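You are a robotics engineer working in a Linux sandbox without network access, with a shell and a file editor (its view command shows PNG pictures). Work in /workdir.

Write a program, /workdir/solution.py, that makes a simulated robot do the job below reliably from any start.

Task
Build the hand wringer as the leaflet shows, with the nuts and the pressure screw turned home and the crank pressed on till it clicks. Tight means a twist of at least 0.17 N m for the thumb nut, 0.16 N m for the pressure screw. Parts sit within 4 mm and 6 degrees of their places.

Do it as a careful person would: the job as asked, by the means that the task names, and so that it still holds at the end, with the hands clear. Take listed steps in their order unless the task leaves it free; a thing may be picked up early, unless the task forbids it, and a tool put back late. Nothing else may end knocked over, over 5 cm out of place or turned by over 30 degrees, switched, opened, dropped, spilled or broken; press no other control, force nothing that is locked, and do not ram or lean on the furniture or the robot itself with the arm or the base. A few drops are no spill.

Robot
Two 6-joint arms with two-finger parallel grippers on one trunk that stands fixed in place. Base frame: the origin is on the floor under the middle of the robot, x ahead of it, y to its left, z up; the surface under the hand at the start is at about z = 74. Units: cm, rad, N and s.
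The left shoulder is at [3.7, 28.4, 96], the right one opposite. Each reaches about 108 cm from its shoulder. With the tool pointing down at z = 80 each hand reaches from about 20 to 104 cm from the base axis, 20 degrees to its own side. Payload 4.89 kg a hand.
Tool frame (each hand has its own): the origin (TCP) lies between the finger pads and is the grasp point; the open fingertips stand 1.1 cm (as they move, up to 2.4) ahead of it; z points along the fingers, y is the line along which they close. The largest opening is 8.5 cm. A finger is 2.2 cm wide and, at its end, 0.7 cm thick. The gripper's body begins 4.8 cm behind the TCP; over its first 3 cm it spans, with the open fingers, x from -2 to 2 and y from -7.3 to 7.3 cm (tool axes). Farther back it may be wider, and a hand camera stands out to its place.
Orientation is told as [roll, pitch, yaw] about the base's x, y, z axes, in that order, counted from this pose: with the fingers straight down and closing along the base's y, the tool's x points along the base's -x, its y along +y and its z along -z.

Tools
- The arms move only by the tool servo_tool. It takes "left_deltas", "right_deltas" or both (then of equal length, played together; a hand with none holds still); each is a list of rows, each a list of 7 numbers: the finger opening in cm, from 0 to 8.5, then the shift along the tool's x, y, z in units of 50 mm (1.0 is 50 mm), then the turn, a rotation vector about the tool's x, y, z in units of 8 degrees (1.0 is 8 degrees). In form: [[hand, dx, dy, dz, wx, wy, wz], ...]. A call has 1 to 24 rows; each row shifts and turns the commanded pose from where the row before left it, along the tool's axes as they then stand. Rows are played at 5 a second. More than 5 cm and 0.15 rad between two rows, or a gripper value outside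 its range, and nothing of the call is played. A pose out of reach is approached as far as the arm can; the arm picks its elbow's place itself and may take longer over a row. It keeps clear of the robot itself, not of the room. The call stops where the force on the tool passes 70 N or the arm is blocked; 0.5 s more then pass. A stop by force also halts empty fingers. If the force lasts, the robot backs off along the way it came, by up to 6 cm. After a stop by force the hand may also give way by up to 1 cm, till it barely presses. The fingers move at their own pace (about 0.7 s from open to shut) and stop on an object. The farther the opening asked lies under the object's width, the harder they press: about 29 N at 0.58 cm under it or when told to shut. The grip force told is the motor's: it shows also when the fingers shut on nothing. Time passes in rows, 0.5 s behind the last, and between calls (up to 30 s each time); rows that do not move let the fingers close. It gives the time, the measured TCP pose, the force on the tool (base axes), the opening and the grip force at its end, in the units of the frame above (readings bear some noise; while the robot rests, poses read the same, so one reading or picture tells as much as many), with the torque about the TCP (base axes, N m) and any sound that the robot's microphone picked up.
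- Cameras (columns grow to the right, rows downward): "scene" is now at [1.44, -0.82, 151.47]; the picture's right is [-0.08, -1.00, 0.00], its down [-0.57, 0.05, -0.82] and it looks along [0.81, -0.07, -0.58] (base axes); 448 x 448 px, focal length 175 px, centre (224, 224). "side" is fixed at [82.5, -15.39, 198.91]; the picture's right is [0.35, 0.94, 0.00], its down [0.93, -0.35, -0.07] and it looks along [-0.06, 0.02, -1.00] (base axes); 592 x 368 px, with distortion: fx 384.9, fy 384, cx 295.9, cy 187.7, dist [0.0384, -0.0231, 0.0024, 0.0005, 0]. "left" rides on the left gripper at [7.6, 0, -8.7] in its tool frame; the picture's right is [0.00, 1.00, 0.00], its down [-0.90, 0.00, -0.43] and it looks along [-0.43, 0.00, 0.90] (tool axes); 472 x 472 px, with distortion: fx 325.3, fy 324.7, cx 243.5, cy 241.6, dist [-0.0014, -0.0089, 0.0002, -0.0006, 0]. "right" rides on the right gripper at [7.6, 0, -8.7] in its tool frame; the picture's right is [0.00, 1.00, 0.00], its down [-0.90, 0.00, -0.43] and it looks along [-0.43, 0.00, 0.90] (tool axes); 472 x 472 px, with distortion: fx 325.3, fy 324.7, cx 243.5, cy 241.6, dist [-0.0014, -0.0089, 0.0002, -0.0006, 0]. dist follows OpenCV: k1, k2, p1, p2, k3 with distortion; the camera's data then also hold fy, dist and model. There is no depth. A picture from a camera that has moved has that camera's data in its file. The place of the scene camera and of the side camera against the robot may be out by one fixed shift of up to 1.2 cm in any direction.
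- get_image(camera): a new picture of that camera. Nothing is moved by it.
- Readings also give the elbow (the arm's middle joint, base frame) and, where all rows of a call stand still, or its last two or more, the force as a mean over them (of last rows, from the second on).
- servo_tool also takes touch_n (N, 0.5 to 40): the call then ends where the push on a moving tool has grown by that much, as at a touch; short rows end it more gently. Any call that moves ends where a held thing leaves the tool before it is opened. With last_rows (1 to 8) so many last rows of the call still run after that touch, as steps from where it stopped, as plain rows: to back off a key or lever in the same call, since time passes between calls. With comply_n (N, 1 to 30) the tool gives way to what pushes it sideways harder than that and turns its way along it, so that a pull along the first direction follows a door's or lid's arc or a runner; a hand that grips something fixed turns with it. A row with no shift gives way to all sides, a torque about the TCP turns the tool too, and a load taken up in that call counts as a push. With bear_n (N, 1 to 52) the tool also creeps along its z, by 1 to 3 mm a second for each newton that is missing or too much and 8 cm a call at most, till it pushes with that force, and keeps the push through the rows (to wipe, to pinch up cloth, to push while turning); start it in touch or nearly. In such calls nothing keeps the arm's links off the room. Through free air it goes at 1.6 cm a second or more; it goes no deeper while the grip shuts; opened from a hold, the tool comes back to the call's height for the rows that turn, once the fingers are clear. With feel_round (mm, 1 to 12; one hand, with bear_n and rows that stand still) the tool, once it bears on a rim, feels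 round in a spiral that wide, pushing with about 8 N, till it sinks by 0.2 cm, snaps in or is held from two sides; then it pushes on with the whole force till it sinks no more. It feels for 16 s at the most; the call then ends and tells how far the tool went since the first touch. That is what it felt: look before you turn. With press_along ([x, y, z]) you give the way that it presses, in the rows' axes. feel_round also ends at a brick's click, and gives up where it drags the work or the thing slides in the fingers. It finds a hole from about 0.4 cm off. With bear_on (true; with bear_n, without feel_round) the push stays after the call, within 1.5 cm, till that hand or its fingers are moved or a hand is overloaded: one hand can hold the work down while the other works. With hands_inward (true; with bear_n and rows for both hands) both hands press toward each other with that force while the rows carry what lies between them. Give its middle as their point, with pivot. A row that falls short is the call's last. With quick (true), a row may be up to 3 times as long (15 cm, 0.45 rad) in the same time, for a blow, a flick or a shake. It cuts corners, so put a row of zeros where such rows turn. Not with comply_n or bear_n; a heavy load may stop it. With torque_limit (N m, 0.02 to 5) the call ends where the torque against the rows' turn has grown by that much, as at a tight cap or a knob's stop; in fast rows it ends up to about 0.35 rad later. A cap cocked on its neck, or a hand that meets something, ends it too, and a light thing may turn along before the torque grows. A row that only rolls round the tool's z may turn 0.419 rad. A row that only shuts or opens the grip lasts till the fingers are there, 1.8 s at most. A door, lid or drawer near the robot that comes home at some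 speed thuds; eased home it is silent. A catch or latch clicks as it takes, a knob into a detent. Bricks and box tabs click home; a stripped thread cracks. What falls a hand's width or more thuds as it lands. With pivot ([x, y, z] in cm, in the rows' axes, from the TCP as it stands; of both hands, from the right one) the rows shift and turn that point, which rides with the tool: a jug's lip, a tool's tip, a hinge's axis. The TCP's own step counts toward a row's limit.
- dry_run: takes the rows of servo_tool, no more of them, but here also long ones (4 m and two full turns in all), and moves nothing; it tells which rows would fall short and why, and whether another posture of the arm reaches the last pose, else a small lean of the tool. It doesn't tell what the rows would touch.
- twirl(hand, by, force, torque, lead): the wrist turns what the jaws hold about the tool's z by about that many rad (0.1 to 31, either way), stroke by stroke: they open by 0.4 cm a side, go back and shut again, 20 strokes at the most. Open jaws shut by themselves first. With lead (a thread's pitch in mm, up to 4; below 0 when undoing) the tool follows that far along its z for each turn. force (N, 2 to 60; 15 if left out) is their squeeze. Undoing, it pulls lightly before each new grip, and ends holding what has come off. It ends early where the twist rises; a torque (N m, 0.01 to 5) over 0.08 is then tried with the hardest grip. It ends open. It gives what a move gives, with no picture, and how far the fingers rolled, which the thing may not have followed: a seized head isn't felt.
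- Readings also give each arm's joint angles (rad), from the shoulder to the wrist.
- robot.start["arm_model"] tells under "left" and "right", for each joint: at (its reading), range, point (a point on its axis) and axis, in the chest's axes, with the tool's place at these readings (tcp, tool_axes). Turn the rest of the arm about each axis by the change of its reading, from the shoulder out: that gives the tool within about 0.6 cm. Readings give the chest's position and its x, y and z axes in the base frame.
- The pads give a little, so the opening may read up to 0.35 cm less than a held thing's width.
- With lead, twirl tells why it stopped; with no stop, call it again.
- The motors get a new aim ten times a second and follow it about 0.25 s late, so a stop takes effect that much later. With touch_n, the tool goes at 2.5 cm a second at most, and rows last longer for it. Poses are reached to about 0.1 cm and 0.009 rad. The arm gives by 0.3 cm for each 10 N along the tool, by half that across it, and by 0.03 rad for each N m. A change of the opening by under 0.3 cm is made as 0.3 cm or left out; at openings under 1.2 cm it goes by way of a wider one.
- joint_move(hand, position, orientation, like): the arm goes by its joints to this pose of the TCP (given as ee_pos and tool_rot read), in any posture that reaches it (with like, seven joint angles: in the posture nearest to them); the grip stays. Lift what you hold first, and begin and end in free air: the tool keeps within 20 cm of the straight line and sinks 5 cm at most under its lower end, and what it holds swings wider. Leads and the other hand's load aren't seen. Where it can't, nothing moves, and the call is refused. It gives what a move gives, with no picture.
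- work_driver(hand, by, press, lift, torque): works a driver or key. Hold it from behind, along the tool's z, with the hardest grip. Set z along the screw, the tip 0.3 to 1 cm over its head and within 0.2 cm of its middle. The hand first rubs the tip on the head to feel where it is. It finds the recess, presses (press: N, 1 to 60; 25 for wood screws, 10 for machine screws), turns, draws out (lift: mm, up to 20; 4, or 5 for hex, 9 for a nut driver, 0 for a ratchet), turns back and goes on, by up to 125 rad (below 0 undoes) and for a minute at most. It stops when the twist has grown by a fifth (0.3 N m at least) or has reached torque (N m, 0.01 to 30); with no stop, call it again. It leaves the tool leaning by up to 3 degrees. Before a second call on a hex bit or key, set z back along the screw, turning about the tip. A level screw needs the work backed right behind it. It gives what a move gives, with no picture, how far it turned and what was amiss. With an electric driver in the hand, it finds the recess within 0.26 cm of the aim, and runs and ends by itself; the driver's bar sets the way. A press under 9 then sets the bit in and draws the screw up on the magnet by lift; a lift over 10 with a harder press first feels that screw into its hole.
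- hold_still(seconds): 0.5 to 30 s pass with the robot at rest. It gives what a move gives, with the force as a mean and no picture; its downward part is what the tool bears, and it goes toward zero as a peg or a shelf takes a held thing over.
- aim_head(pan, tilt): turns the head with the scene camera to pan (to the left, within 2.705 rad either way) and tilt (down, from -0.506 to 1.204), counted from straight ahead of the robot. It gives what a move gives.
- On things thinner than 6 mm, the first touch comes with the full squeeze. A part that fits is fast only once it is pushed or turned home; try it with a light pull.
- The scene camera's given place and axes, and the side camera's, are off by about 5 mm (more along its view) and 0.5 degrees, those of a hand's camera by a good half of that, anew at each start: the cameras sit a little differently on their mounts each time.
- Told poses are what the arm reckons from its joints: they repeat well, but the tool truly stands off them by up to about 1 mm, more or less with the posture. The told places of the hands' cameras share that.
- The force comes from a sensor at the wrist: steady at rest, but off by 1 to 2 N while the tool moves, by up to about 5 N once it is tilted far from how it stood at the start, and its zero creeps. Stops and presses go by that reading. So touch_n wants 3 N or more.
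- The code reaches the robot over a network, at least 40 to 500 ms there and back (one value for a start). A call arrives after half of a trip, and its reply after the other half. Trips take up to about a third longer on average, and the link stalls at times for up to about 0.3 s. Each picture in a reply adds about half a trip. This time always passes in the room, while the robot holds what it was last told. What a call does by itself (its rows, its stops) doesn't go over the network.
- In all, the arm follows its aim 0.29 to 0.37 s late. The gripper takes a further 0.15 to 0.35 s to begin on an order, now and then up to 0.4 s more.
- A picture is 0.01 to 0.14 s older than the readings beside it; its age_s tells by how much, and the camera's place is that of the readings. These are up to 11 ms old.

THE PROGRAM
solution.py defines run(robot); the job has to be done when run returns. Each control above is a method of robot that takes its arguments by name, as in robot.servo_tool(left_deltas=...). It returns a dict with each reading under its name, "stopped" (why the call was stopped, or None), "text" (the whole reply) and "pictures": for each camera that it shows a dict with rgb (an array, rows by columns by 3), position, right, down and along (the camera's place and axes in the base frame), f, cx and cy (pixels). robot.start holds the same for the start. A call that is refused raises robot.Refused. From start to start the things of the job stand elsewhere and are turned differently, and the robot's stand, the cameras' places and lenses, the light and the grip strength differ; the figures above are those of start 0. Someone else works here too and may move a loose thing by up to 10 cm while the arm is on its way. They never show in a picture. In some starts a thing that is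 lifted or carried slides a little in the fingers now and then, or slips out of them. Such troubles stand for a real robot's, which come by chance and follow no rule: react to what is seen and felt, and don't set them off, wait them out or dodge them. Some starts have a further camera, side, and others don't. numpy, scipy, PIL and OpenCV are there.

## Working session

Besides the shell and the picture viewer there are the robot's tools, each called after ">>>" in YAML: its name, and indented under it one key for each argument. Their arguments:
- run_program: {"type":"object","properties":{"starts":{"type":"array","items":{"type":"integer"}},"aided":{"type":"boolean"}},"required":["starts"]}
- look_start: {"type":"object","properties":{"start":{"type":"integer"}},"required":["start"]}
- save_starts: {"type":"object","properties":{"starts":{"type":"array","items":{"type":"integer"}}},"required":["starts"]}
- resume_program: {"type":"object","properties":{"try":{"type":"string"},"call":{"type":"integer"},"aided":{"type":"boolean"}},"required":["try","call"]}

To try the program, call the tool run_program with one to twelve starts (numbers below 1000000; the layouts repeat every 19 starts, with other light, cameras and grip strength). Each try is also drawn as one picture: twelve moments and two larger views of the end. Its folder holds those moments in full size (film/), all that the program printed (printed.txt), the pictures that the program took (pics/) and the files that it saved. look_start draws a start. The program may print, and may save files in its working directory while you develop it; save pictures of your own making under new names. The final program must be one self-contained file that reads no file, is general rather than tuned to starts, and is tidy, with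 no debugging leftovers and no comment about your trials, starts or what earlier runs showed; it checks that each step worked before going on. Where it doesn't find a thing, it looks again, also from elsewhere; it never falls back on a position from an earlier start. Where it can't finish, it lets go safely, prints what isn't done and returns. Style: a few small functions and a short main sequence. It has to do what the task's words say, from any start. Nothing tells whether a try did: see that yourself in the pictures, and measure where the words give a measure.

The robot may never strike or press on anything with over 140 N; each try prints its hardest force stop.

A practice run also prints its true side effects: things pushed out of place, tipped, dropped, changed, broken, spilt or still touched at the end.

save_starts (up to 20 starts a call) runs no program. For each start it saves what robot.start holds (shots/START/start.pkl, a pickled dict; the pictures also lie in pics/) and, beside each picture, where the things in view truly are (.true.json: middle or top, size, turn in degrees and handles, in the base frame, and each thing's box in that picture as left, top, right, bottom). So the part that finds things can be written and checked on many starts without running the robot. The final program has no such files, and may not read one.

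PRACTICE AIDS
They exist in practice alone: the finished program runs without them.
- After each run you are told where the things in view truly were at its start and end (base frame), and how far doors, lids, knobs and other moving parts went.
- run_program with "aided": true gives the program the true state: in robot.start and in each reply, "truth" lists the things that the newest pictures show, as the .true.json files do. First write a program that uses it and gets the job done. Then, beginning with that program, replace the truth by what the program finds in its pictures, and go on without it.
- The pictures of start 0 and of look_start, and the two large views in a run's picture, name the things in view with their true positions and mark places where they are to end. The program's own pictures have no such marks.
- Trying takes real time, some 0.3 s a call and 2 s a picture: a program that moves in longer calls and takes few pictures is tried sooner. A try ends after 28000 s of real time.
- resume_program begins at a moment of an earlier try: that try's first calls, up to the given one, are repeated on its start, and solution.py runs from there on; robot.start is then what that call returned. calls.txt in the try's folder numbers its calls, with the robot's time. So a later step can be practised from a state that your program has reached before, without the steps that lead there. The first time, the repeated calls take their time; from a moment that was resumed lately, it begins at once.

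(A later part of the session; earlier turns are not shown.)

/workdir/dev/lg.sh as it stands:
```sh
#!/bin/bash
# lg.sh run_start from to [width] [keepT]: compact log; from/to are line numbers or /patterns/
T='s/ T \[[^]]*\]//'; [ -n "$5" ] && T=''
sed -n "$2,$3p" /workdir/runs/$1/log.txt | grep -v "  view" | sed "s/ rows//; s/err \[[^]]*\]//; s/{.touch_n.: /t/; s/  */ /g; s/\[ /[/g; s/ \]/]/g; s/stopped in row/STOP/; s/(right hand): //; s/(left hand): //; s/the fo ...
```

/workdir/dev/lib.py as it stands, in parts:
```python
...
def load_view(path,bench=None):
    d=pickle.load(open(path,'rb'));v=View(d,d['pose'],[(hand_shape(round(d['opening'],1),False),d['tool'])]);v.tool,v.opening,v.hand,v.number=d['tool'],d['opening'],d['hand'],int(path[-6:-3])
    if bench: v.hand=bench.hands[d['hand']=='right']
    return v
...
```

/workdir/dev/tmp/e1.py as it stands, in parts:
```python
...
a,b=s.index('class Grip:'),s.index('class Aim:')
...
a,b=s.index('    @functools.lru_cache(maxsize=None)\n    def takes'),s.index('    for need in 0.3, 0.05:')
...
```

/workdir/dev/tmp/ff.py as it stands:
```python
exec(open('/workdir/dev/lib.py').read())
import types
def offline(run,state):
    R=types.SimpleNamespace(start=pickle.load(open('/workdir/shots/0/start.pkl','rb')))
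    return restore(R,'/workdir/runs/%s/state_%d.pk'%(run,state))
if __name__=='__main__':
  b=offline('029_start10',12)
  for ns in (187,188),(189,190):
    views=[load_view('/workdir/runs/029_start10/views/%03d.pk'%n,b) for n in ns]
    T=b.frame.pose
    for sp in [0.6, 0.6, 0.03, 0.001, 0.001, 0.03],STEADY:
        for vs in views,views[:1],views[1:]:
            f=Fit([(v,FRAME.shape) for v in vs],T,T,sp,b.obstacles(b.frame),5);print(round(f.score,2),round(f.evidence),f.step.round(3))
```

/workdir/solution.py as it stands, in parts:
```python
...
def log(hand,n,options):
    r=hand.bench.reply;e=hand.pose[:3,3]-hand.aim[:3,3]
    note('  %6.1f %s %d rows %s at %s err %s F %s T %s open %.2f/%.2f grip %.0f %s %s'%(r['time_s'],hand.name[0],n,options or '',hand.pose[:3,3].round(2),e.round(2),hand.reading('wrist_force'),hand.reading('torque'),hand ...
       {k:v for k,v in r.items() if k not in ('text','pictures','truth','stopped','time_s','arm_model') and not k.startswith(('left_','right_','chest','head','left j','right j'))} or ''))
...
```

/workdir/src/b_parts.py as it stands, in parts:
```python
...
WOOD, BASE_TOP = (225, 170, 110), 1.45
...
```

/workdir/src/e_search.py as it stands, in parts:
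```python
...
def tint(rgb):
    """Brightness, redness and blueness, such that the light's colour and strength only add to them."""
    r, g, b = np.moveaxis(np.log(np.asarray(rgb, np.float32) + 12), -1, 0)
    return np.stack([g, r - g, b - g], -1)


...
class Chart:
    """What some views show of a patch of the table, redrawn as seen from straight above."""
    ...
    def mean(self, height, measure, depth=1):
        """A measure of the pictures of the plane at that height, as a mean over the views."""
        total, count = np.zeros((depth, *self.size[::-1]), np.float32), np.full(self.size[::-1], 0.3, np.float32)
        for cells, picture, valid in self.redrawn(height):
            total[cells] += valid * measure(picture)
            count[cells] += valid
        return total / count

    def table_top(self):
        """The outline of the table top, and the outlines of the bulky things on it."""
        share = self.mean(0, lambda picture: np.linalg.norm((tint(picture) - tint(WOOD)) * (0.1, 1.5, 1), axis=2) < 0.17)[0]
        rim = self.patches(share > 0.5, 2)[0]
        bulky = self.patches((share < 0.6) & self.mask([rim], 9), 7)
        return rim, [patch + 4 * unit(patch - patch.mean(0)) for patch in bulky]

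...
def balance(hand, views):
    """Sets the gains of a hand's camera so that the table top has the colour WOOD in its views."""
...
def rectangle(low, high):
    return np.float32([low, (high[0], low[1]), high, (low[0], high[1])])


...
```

View /tmp/a.png

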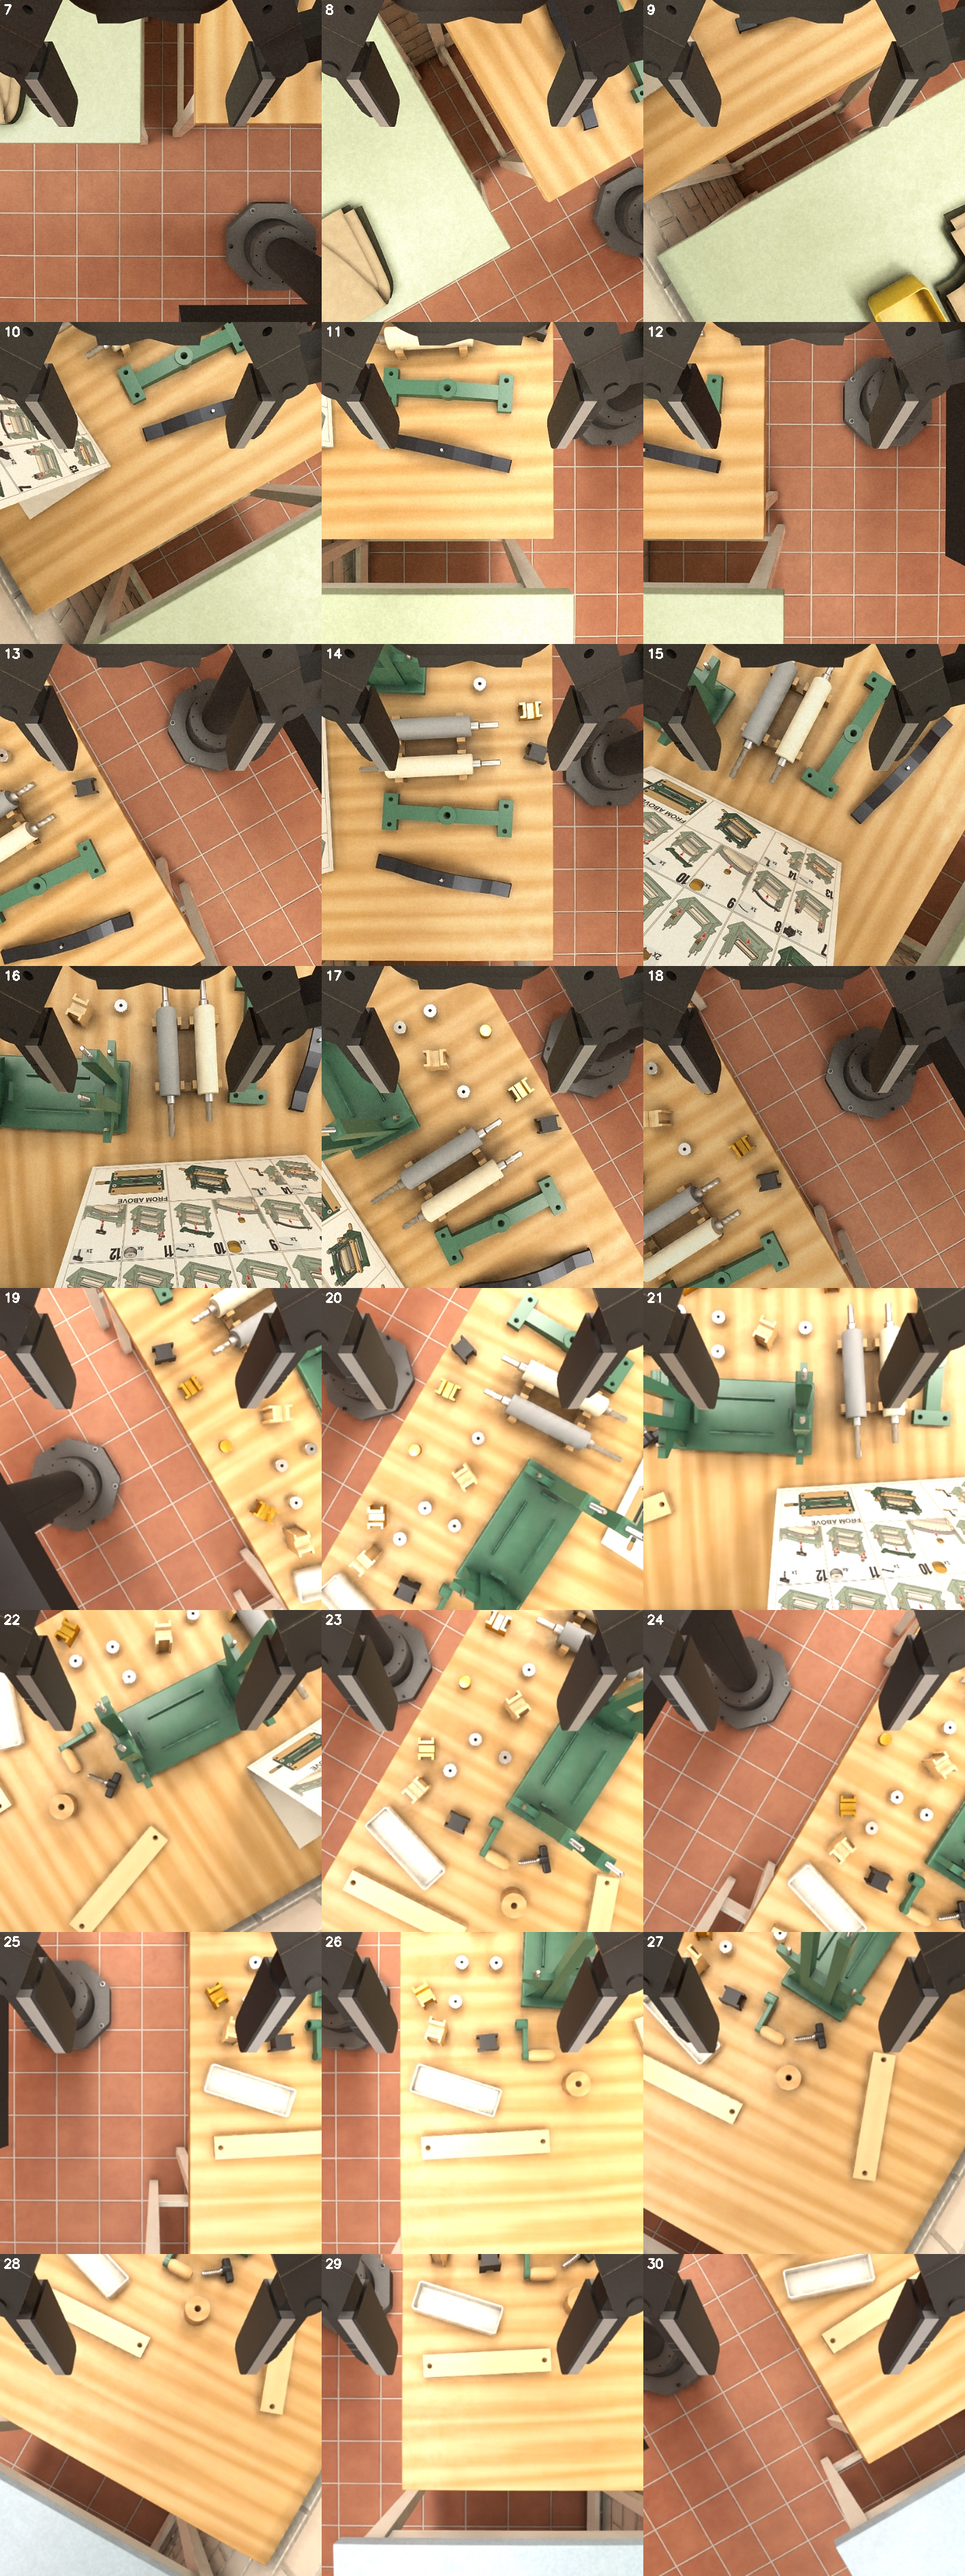

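```bash
cd /workdir; cat > /tmp/t.py <<'EOF'
exec(open('/workdir/dev/tmp/ff.py').read().split("if __name__")[0])
run=sys.argv[1];b=offline(run,2);print(b.rim,[h.gain for h in b.hands]);b.things=[]
views=[load_view('/workdir/runs/%s/views/%03d.pk'%(run,n),b) for n in range(7,31)]
for h in b.hands: balance(h,views);print(h.gain,(np.array(WOOD)+12)/h.gain-12)
c=Chart(b,views,[rectangle((20, -110), (145, 110))])
im=c.mean(0,lambda p:np.moveaxis(p,-1,0),3);im=np.moveaxis(im,0,-1)[:,:,::-1]
share=c.mean(0, lambda picture: np.linalg.norm((tint(picture) - tint(WOOD)) * (0.1, 1.5, 1), axis=2) < 0.17)[0]
cv2.imwrite('/tmp/a.png',np.hstack([im,np.dstack([share*255]*3)]).clip(0,255).astype(np.uint8))
print(c.table_top())
EOF
python3 /tmp/t.py 032_start34; grep -c "view" runs/032_start34/log.txt; grep -n "^found" runs/032_start34/log.txt | head -30 | cut -c1-60 | tr '\n' ';'
```

```text
[[ 75.       -80.      ]
 [124.8      -80.      ]
 [124.8       -6.199997]
 [ 75.        -6.199997]] [array([1.2216495, 1.4      , 1.2577319], dtype=float32), array([0.9011407 , 0.89215684, 0.91729325], dtype=float32)]
[1.1909548 1.358209  1.22     ] [186.9999949  121.99999421  87.99999765]
[0.9045802  0.89215684 0.9104478 ] [249.99999328 192.00000534 121.99999777]
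(array([[ 71.600006, -80.      ],
       [124.8     , -80.      ],
       [124.8     ,  -6.199997],
       [ 71.600006,  -6.199997]], dtype=float32), [array([[ 74.91841  , -31.885479 ],
       [ 94.48159  , -31.885477 ],
       [ 94.48159  ,  -3.7145214],
       [ 74.91841  ,  -3.7145202]], dtype=float32)])
129
71:found frame [ 84.45 -14.83  73.87] [  0.2  -0.1 -92.9];73:found screw stand [ 87.31 -43.17  73.93] [  0.    0.  125;75:found pressure screw [ 84.47 -36.08  74.82] [ 90.    9.7 ;77:found feed board [105.45 -41.39  73.95] [  0.   -0.  -69.;79:found crank [ 77.41 -31.6   75.09] [-90.   -0.    0.9];223:found drip pan [105.14 -43.37  78.03] [100.    0.4 -69.5;240:found drip pan [104.94 -43.14  78.06] [-101.4   -0.5  11;257:found drip pan [104.88 -43.06  78.1 ] [-100.5   -0.6  11;274:found drip pan [105.   -42.99  78.03] [-99.7  -0.4 110.5;291:found drip pan [104.95 -42.97  78.09] [-98.6  -0.4 110.5;313:found drip pan [104.83 -42.99  78.15] [100.7   0.4 -69.5;330:found drip pan [104.98 -42.95  78.05] [-99.1  -0.5 110.5;347:found drip pan [105.63 -44.88  78.1 ] [102.    0.6 -69.5;
```

View /tmp/a.png

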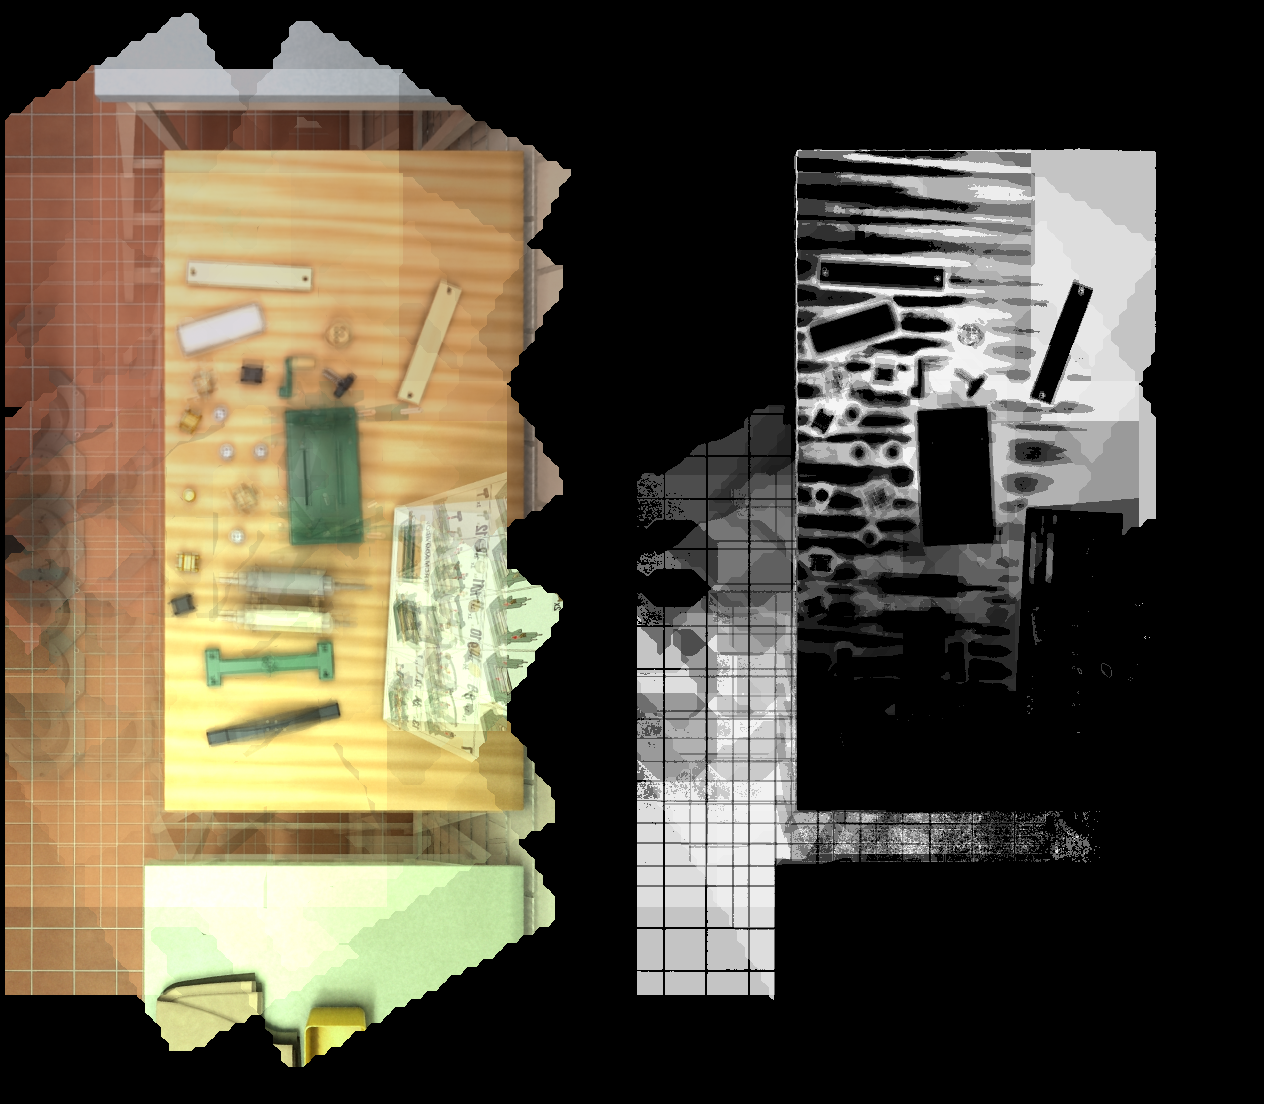

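```bash
cd /workdir; for s in 25 26 27 30 37; do echo "== $s"; awk '/^===== /{name=$0} /^poke/{p=$0; n=0} /press/{a[n++]=$2" "$3" "$4" "$5" "$6} /TROUBLE.*come to rest/{print name, p; for(i=(n>7?n-7:0);i<n;i++) printf "%s; ", a[i]; print ""; print t} /^TRUTH/{t=$0}' runs/032_start$s/log.txt | cut -c1-330 | head -12; done
```

```text
== 25
===== 5 bronze bearing cpu 32 poke right [-11.2    1.24  10.43] [-180.   -57.3  -90. ] 2
11.52 [-2.4 -1.6 6.9] ; 11.1 [-11.1 -0.3 19. ]; 10.57 [-4.9 3.1 27.9] ; 10.56 [-10.6 1.6 47.1] ; 10.52 [-14.8 3.1 68. ]; 
TRUTH [('wringer frame', [77.9, -23.9, 84.9], 178.0, 0), ('bronze bearing', [89.1, -24.3, 92.8], 178.0, 11), ('bronze bearing', [66.7, -23.5, 81.9], 178.0, 0)]
===== 5 bronze bearing cpu 32 poke right [-11.2    1.24  10.43] [-180.   -57.3  -90. ] 2
10.72 [0.9 1.4 8.6] ; 10.45 [-10.8 0.4 28.1] ; 10.29 [-7.5 3.4 42.1] ; 10.29 [-18.5 3.8 62.4] ; 
TRUTH [('wringer frame', [77.9, -23.9, 84.9], 178.0, 0), ('bronze bearing', [89.1, -24.3, 92.5], 178.0, 7), ('bronze bearing', [66.7, -23.5, 81.9], 178.0, 0)]
== 26
===== 5 bronze bearing cpu 93 poke left [-11.2   -1.24  10.43] [180.   57.3 -90. ] 7
8.29 [ 1.9 1. 21.1]; 7.28 [ 2.9 0.4 21.6]; 6.28 [ 3.6 1.1 21.; 5.17 [ 0.1 1.3 20.5]; 4.02 [ 4.2 -1.4 12.9]; 3.65 [ 1.5 -3. 29.6]; 2.86 [-3.3 1.8 3. ]; 
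TRUTH [('wringer frame', [74.3, 2.2, 84.9], -88.0, 0), ('bronze bearing', [74.7, -8.9, 81.9], -88.0, 1), ('bronze bearing', [73.8, 13.4, 84.9], 92.0, 5)]
===== 5 bronze bearing cpu 93 poke right [-11.2   -1.24  10.43] [180.   57.3 -90. ] 7
3.03 [ 0.3 -1.2 11.2]; 2.72 [ 2. -2.7 23.7]; 1.58 [-0.2 0.7 0.5] ; 
TRUTH [('wringer frame', [74.3, 2.2, 84.9], -88.0, 0), ('bronze bearing', [74.7, -8.9, 81.9], -88.0, 1), ('bronze bearing', [73.8, 13.4, 83.5], 92.0, 5)]
== 27
===== 5 bronze bearing cpu 43 poke right [-11.2    1.24  10.43] [-180.   -57.3  -90. ] 6
11.53 [-1.3 0.4 7. ]; 10.95 [ 3.5 2.5 17.4]; 10.27 [ 2.1 2.3 24.7]; 10.15 [ 0.1 1.7 43.4]; 9.57 [-4.6 0. 3.8] ; 
TRUTH [('wringer frame', [71.6, -22.2, 84.9], -177.0, 0), ('bronze bearing', [82.8, -21.6, 91.6], -177.0, 5), ('bronze bearing', [60.4, -22.8, 81.9], -177.0, 0)]
===== 5 bronze bearing cpu 43 poke right [-11.2    1.24  10.43] [-180.   -57.3  -90. ] 6
9.62 [-1.4 -0.3 10.3] ; 9.12 [-2.1 0.5 20.3] ; 8.1 [-1.7 0.6 20.9] ; 7.06 [ 0. 0.3 19.1]; 6.76 [-1.3 -2.8 4. ]; 
TRUTH [('wringer frame', [71.6, -22.2, 84.9], -177.0, 0), ('bronze bearing', [82.8, -21.6, 88.8], -177.0, 5), ('bronze bearing', [60.4, -22.8, 81.9], -177.0, 0)]
===== 8 middle bearing cpu 48 poke right [-11.2    1.24  14.28] [-180.   -57.3  -90. ] 8
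9.67 [-0.1 0. 9.4] ; 9.17 [-0.1 0.2 19.2] ; 8.86 [-0.4 -0.4 2.3] ; 
TRUTH [('wringer frame', [71.6, -22.2, 84.9], -177.0, 0), ('middle bearing', [60.5, -22.7, 84.7], 3.0, 0), ('middle bearing', [82.6, -21.6, 93.8], -177.0, 10)]
===== 8 middle bearing cpu 48 poke right [-11.2    1.24  14.28] [-180.   -57.3  -90. ] 8
8.87 [-0.2 0.1 9.2] ; 8.79 [-2.3 1.8 28.9] ; 8.7 [-2.3 1.2 50.8] ; 8.73 [ 0.1 -1.5 3.9]; 
TRUTH [('wringer frame', [71.6, -22.2, 84.9], -177.0, 0), ('middle bearing', [60.5, -22.7, 84.7], 3.0, 0), ('middle bearing', [82.6, -21.6, 93.7], -177.0, 9)]
== 30
===== 4 bronze bearing cpu 32 poke right [11.2  -1.24 10.43] [180.   57.3 -90. ] 6
11.51 [ 0.1 -0.5 7.; 10.76 [ 1.6 6.5 11.9]; 9.93 [ 0.4 8.3 15.1]; 9.74 [ 1.1 7. 31.6]; 9.71 [ 3.3 7.4 53.2]; 9.69 [-0.4 2.5 4.5] ; 
TRUTH [('wringer frame', [71.2, -12.6, 84.9], -89.0, 0), ('bronze bearing', [56.5, -16.7, 74.9], -177.0, 0), ('bronze bearing', [71.4, -23.8, 91.7], 91.0, 2)]
== 37
===== 8 middle bearing cpu 35 poke left [-11.2   -1.24  14.28] [180.   57.3 -90. ] 6
9.46 [ 2.1 0.3 22.9]; 8.4 [ 1.1 -0.9 23.1]; 8.03 [ 0.3 -2.2 35.2]; 7.96 [ 0.1 -4.4 52.9]; 5.92 [ 0. -6.5 32.5]; 5.89 [ 1.1 -6.7 52.8]; 5.89 [-0.8 -0.6 4.6] ; 
TRUTH [('wringer frame', [68.4, 1.5, 84.9], -96.0, 0), ('middle bearing', [67.3, -9.6, 84.8], 84.0, 1), ('middle bearing', [69.5, 12.6, 90.7], 84.0, 2)]
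```

```bash
cd /workdir; for s in 26 27 37 25; do echo "== $s"; n=$(grep -n "TROUBLE.*come to rest" runs/032_start$s/log.txt | head -1 | cut -d: -f1); dev/lg.sh 032_start$s $((n-22)) $n 260 T | grep -v "press\|TRUTH"; done
```

```text
== 26
 486.1 l 2 at [72.65 13.27 93.72] F [3.2 0.3 19.5] T [0.04 -0.29 0.24] open 2.40/2.35 grip 2 
 487.4 l 2 at [72.65 13.3 92.73] F [4.4 -0.1 19.2] T [0.01 -0.32 0.25] open 2.44/2.35 grip 2 
 488.6 l 2 at [72.63 13.28 91.72] F [5.4 -0.7 19.7] T [0.05 -0.32 0.33] open 2.44/2.35 grip 3 
 489.9 l 2 at [72.65 13.27 90.72] F [6.1 0. 19.1] T [0.03 -0.36 0.2] open 2.44/2.35 grip 3 
 491.1 l 2 at [72.63 13.29 89.61] F [2.6 0.2 18.6] T [0.02 -0.29 0.21] open 2.44/2.35 grip 2 
 493.0 l 2 at [72.67 13.25 88.46] F [6.7 -2.5 11.] T [0.05 -0.1 0.08] open 2.68/2.35 grip 0 
 495.8 l 2 at [72.59 13.1 88.09] F [4. -4.1 27.7] T [0.15 -0.52 -0.23] open 2.44/2.35 grip 20 
 498.0 l 2 at [72.55 13.11 87.3] F [-0.8 0.7 1.1] T [-0.14 -0.14 -0.08] open 2.40/2.35 grip 41 STOP 2 the held thing left the tool; the commanded p 
 499.1 l 2 at [72.65 13.11 89.15] F [3.1 0.5 -1.7] T [-0.04 0. 0.2] open 2.36/2.35 grip 0 STOP 2 the held thing left the tool; the commanded p 
sight bronze bearing [0.01 -0.035 0.262 -0.042 0.001 0.016] 0.46 39 [73.82 13.33 84.1] [-0.3 -2.5 -86.8] ends 0.54 28
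 502.8 l 7 at [72.66 13.32 98.69] F [2.5 -0.8 -2.] T [0. -0.08 0.19] open 2.36/2.35 grip 0 
TROUBLE the bronze bearing doesn't come to rest where it should 502.8
== 27
 455.5 r 2 t10} at [82.79 -21.86 98.68] F [-1. -0.9 0.2] T [0.1 -0.12 -0.01] open 3.81/3.72 grip 0 
poke right [-11.2 1.24 10.43] [-180. -57.3 -90.] 6
 461.4 r 24 at [82.93 -22.55 102.72] F [-1.2 -1. 0.8] T [-0.05 -0.08 -0.12] open 2.40/2.35 grip 0 
 464.6 r 12 at [82.91 -22.83 98.74] F [-0.8 -1.6 1.3] T [-0.09 -0.05 -0.07] open 2.40/2.35 grip 0 
sight frame [0.042 0.072 0.017 0.004 0.001 0.] 0.44 230 [71.7 -22.09 73.99] [-2.000e-01 1.000e-01 -1.767e+02] ends 0.41 167
 468.4 r 5 t5} at [82.95 -22.64 96.61] F [-0.7 -1.7 1.2] T [-0.12 -0.04 -0.08] open 2.40/2.35 grip 0 
 469.7 r 2 at [82.98 -22.67 95.96] F [-2. -1.3 8.2] T [0.02 -0.07 -0.12] open 2.40/2.35 grip 0 
 471.6 r 2 at [83.13 -22.66 95.38] F [2.8 0.8 18.6] T [0.2 -0.03 -0.06] open 2.19/2.35 grip 6 
 472.9 r 2 at [83.15 -22.67 94.7] F [1.4 0.6 25.9] T [0.28 0.18 -0.12] open 2.19/2.35 grip 6 
 474.1 r 2 at [83.17 -22.71 94.58] F [-0.6 0. 44.6] T [0.56 0.53 -0.08] open 2.19/2.35 grip 6 
 475.9 r 2 at [83.15 -22.68 94.] F [-5.3 -1.7 5.] T [-0.12 0.04 -0.23] open 2.28/2.35 grip 8 STOP 2 the held thing left the tool; the commanded 
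 478.1 r 2 at [83.26 -22.7 95.81] F [-0.6 -1.8 0.7] T [-0.03 -0.01 -0.07] open 2.36/2.35 grip 0 
sight bronze bearing [0.051 0.025 0.096 -0.005 -0.036 0.006] 0.57 91 [82.88 -21.51 90.67] [0.3 2.2 -176.4] ends 0.64 30
 481.2 r 2 at [82.93 -22.67 98.8] F [-0.8 -1.9 0.7] T [-0.01 -0.04 -0.1] open 2.36/2.35 grip 0 
TROUBLE the bronze bearing doesn't come to rest where it should 481.2
== 37
 490.3 l 2 t5} at [68.4 12.66 98.56] F [1.2 0.6 -0.3] T [-0.08 0.04 -0.13] open 2.36/2.35 grip 0 
 491.5 l 2 at [68.38 12.66 97.96] F [1. 0.7 7.] T [-0.09 -0.22 -0.12] open 2.36/2.35 grip 1 
 492.6 l 2 at [68.41 12.65 97.69] F [3.3 0.9 22.6] T [-0.07 -0.37 -0.14] open 2.36/2.35 grip 0 
 493.7 l 2 at [68.29 12.65 96.63] F [2.3 -0.3 22.8] T [0.01 -0.24 -0.01] open 2.52/2.35 grip 5 
 494.9 l 2 at [68.21 12.55 96.26] F [1.5 -1.6 34.9] T [0.3 -0.54 -0.16] open 2.12/2.35 grip 6 
 496.0 l 2 at [68.19 12.56 96.19] F [1.3 -3.8 52.6] T [0.44 -0.9 -0.2] open 2.12/2.35 grip 5 
 497.1 l 2 at [68.21 12.39 94.15] F [1.2 -5.9 32.2] T [0.28 -0.66 -0.2] open 2.12/2.35 grip 6 
 498.3 l 2 at [68.22 12.39 94.12] F [2.3 -6.1 52.5] T [0.44 -0.39 -0.19] open 2.12/2.35 grip 6 
 499.5 l 2 at [68.22 12.35 94.12] F [0.4 0. 4.3] T [-0.07 -0.02 -0.24] open 2.04/2.35 grip 2 STOP 2 the force on the tool passed its limit at 74 {'stops so far': '1, the hardest at 74 N'
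 501.4 l 2 at [68.32 12.49 96.02] F [1.2 -0.1 -1.2] T [-0.04 -0.08 -0.07] open 2.40/2.35 grip 0 {'stops so far': '1, the hardest at 74 N'}
sight middle bearing [-0.022 -0.06 0.158 -0.032 0.019 0.002] 0.61 81 [69.52 12.56 88.84] [-1. -1.9 -95.4] ends 0.66 66
 503.9 l 3 at [68.4 12.72 99.46] F [1.3 0.1 -1.5] T [-0.06 -0.1 -0.1] open 2.40/2.35 grip 0 {'stops so far': '1, the hardest at 74 N'}
TROUBLE the middle bearing doesn't come to rest where it should 503.9
== 25
 302.3 r 2 t10} at [89.09 -24.48 98.41] F [0.9 0.2 -0.8] T [-0.05 0.12 -0.02] open 3.69/3.71 grip 0 
poke right [-11.2 1.24 10.43] [-180. -57.3 -90.] 2
 307.9 r 24 at [88.82 -25.38 102.76] F [-0.1 1.3 -1.4] T [-0.05 0.12 0.03] open 2.40/2.35 grip 0 
 311.2 r 13 at [89.1 -25.62 98.74] F [-0.1 1.9 -1.9] T [0.03 0.15 0.05] open 2.40/2.35 grip 0 
sight frame [-0.074 0.096 -0.005 0.004 0.002 -0.001] 0.45 247 [77.83 -23.86 74.02] [-1.000e-01 -0.000e+00 1.779e+02] ends 0.42 184
 314.2 r 5 t5} at [88.93 -25.58 96.59] F [0.1 1.8 -2.1] T [0.04 0.16 0.08] open 2.40/2.35 grip 0 
 315.3 r 2 at [88.91 -25.58 95.96] F [-2.3 0.2 4.8] T [0.08 0.13 0.04] open 2.40/2.35 grip 1 
 317.0 r 2 at [88.72 -25.57 95.54] F [-11. 1.5 16.9] T [0.27 0.33 0.06] open 2.13/2.35 grip 7 
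 319.0 r 2 at [88.96 -25.44 95.01] F [-4.8 4.9 25.8] T [0.44 -0.15 0.07] open 2.88/2.35 grip 3 
 320.6 r 2 at [88.85 -25.51 95.] F [-10.5 3.4 45.] T [0.7 -0.15 0.11] open 2.64/2.35 grip 15 
 321.7 r 2 at [88.82 -25.54 94.96] F [-14.7 4.9 65.9] T [0.87 -0.22 0.14] open 2.64/2.35 grip 15 
 323.5 r 6 at [88.77 -25.5 96.96] F [0. 2.2 -2.8] T [0.13 0.16 0.03] open 2.31/2.35 grip 0 STOP 6 the held thing left the tool; the commanded 
sight bronze bearing [-0.082 0.032 0.405 0.01 0.019 -0.056] 0.46 98 [88.97 -24.27 91.95] [-0.5 -1.1 174.7] ends 0.21 27
 325.9 r 2 at [88.92 -25.49 98.71] F [-0.1 2. -2.5] T [0.07 0.15 0.04] open 2.40/2.35 grip 0 
TROUBLE the bronze bearing doesn't come to rest where it should 325.9
```

```bash
cd /workdir; cat > dev/tmp/pokes.py <<'EOF'
import re,glob,sys,numpy as np
for d in sorted(glob.glob('/workdir/runs/0%s*'%sys.argv[1])):
    try: L=open(d+'/log.txt').read().splitlines()
    except: continue
    out=[];i=0;name=''
    for i,l in enumerate(L):
        if l.startswith('====='): name=l.split()[2][:3]
        if l.startswith('poke'):
            rows=[];j=i+1;ok='?'
            while j<len(L) and not L[j].startswith(('=== saved','TROUBLE','poke')):
                if L[j].startswith('   press'):
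                    F=np.array(re.findall(r'\[([^\]]*)\]',L[j])[0].split(),float);o=float(re.findall(r'open ([\d.]+)',L[j-1])[0]);rows.append((float(L[j].split()[1]),*F,o))
                j+=1
            if not rows: continue
            r=np.array(rows);m=r[r[:,0]>.5]
            if not len(m): m=r
            out.append('%s%s %d/%d l%d o%.1f-%.1f'%('!!' if j<len(L) and L[j].startswith('TROUBLE') else '',name,np.median(m[:,3]),m[:,3].max(),np.hypot(m[:,1],m[:,2]).max(),m[:,4].min(),m[:,4].max()))
    print(d[-11:],' | '.join(out))
EOF
python3 dev/tmp/pokes.py 29; python3 dev/tmp/pokes.py 32
```

```text
029_start10 bro 14/15 l3 o2.2-2.2 | bro 21/22 l2 o2.2-2.2 | mid 21/21 l1 o2.3-2.3 | mid 15/16 l2 o2.2-2.3 | top 23/25 l2 o2.2-2.3 | top 13/14 l1 o2.2-2.3
029_start11 bro 18/19 l1 o2.2-2.2 | bro 13/14 l1 o2.2-2.2 | mid 24/25 l2 o2.2-2.2 | mid 25/26 l4 o2.2-2.3 | top 14/15 l3 o2.2-2.2 | top 18/19 l2 o2.2-2.3
029_start12 bro 13/13 l3 o2.2-2.2 | bro 26/27 l4 o2.2-2.2 | !!mid 19/43 l3 o1.9-2.3 | mid 17/18 l1 o2.2-2.3 | !!mid 21/42 l5 o2.0-2.4 | mid 23/24 l3 o2.2-2.2 | top 22/22 l2 o2.2-2.3 | top 19/20 l2 o2.2-2.2
029_start13 bro 19/20 l3 o2.2-2.2 | bro 22/23 l1 o2.2-2.2 | mid 25/25 l1 o2.3-2.3 | mid 26/43 l5 o2.0-2.4 | top 20/20 l1 o2.2-2.3 | top 26/27 l1 o2.2-2.2
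029_start14 bro 20/20 l3 o2.2-2.2 | bro 22/23 l2 o2.2-2.2 | mid 27/44 l6 o1.9-2.5 | mid 19/19 l2 o2.2-2.3 | top 15/15 l4 o2.2-2.3 | top 20/25 l4 o2.0-2.3
029_start16 bro 12/13 l2 o2.2-2.2 | bro 11/11 l1 o2.2-2.2 | mid 27/33 l3 o2.1-2.3 | mid 19/25 l2 o2.1-2.3 | top 19/19 l0 o2.3-2.3 | top 15/15 l2 o2.3-2.3
029_start17 bro 18/19 l1 o2.2-2.2 | bro 13/14 l2 o2.2-2.2 | mid 15/15 l1 o2.2-2.3 | mid 23/24 l2 o2.2-2.3 | top 23/43 l2 o2.0-2.3 | top 28/29 l2 o2.2-2.3
/029_start3 bro 12/13 l0 o2.2-2.2 | bro 17/17 l2 o2.2-2.2 | mid 27/46 l4 o2.0-2.4 | mid 18/18 l0 o2.2-2.3 | top 15/19 l2 o2.0-2.3 | top 26/27 l3 o2.2-2.2
/029_start4 bro 14/14 l2 o2.2-2.2 | bro 21/22 l1 o2.2-2.3 | !!mid 25/44 l4 o2.0-2.4 | mid 24/25 l1 o2.2-2.2 | mid 23/24 l2 o2.2-2.2 | top 16/17 l2 o2.2-2.2 | top 18/21 l3 o2.2-2.2
/029_start5 bro 26/26 l4 o2.2-2.3 | bro 21/22 l2 o2.2-2.2 | mid 22/23 l1 o2.2-2.3 | mid 21/22 l2 o2.2-2.3 | top 14/15 l1 o2.2-2.3 | top 11/12 l1 o2.2-2.3
/029_start7 
/029_start9 bro 24/25 l1 o2.2-2.2 | bro 21/22 l3 o2.2-2.3 | mid 13/14 l1 o2.2-2.2
032_start19 bro 23/24 l1 o2.4-2.4 | bro 24/25 l1 o2.4-2.4 | mid 27/27 l2 o2.4-2.4 | mid 14/15 l1 o2.4-2.4 | top 26/27 l2 o2.4-2.5 | top 18/19 l1 o2.4-2.4
032_start21 bro 11/11 l1 o2.4-2.4 | bro 13/14 l2 o2.4-2.4 | mid 23/23 l3 o2.4-2.4 | mid 20/21 l1 o2.4-2.4 | top 25/27 l2 o2.4-2.4 | top 20/21 l1 o2.4-2.4
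032_start25 bro 20/20 l4 o2.4-2.4 | !!bro 27/68 l15 o2.1-2.9 | !!bro 35/62 l18 o2.4-3.0 | bro 21/21 l4 o2.4-2.4 | mid 17/18 l4 o2.4-2.4 | mid 19/19 l3 o2.4-2.4 | top 24/24 l4 o2.4-2.4 | top 16/17 l3 o2.4-2.5
032_start26 bro 16/16 l1 o2.4-2.4 | !!bro 20/29 l4 o2.4-2.7 | !!bro 11/23 l3 o2.4-2.5 | bro 14/20 l1 o2.4-2.4 | mid 12/13 l1 o2.4-2.4 | mid 17/17 l3 o2.4-2.4 | top 19/20 l2 o2.4-2.4 | top 11/12 l0 o2.4-2.4
032_start27 bro 12/13 l1 o2.4-2.4 | !!bro 17/43 l4 o2.2-2.4 | !!bro 19/20 l3 o2.4-2.5 | bro 20/20 l4 o2.3-2.4 | mid 24/25 l6 o2.4-2.5 | !!mid 9/19 l0 o2.1-2.5 | !!mid 19/50 l2 o2.3-2.4 | !!mid 20/50 l3 o2.4-2.5 | !!mid 21/52 l4 o2.4-2.5 | !!mid 19/52 l3 o2.3-2.4 | !!mid 20/52 l3 o2.4-2.5 | mid 27/50 l5 o2.3-2.4 | top 17/17 l3 o2.4-2.4 | top 19/20 l5 o2.4-2.4
032_start29 
032_start30 !!bro 13/53 l8 o2.0-2.4 | bro 12/13 l3 o2.4-2.4 | bro 21/21 l2 o2.4-2.4 | mid 19/19 l1 o2.4-2.4 | mid 23/24 l2 o2.4-2.4 | top 14/15 l1 o2.4-2.4 | top 20/20 l1 o2.4-2.4
032_start33 bro 20/21 l2 o2.4-2.4 | bro 17/18 l1 o2.4-2.4 | mid 17/18 l1 o2.4-2.4 | mid 27/27 l5 o2.4-2.4 | top 26/27 l3 o2.4-2.4 | top 28/30 l3 o2.4-2.5
032_start34 
032_start35 bro 16/17 l2 o2.4-2.4 | bro 18/19 l2 o2.4-2.4 | mid 19/20 l2 o2.4-2.4 | mid 16/17 l2 o2.4-2.4 | top 24/25 l2 o2.4-2.4 | top 26/27 l2 o2.4-2.4
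032_start36 bro 23/23 l1 o2.4-2.4 | bro 27/28 l2 o2.4-2.4 | mid 13/13 l1 o2.4-2.4 | mid 22/22 l2 o2.4-2.4 | top 21/21 l3 o2.4-2.4 | top 12/13 l1 o2.4-2.4
032_start37 bro 20/20 l1 o2.4-2.4 | bro 19/20 l1 o2.4-2.4 | mid 14/14 l4 o2.4-2.4 | !!mid 27/52 l6 o2.0-2.5 | mid 22/23 l3 o2.3-2.4 | top 25/26 l4 o2.2-2.4 | top 18/19 l2 o2.4-2.4
```

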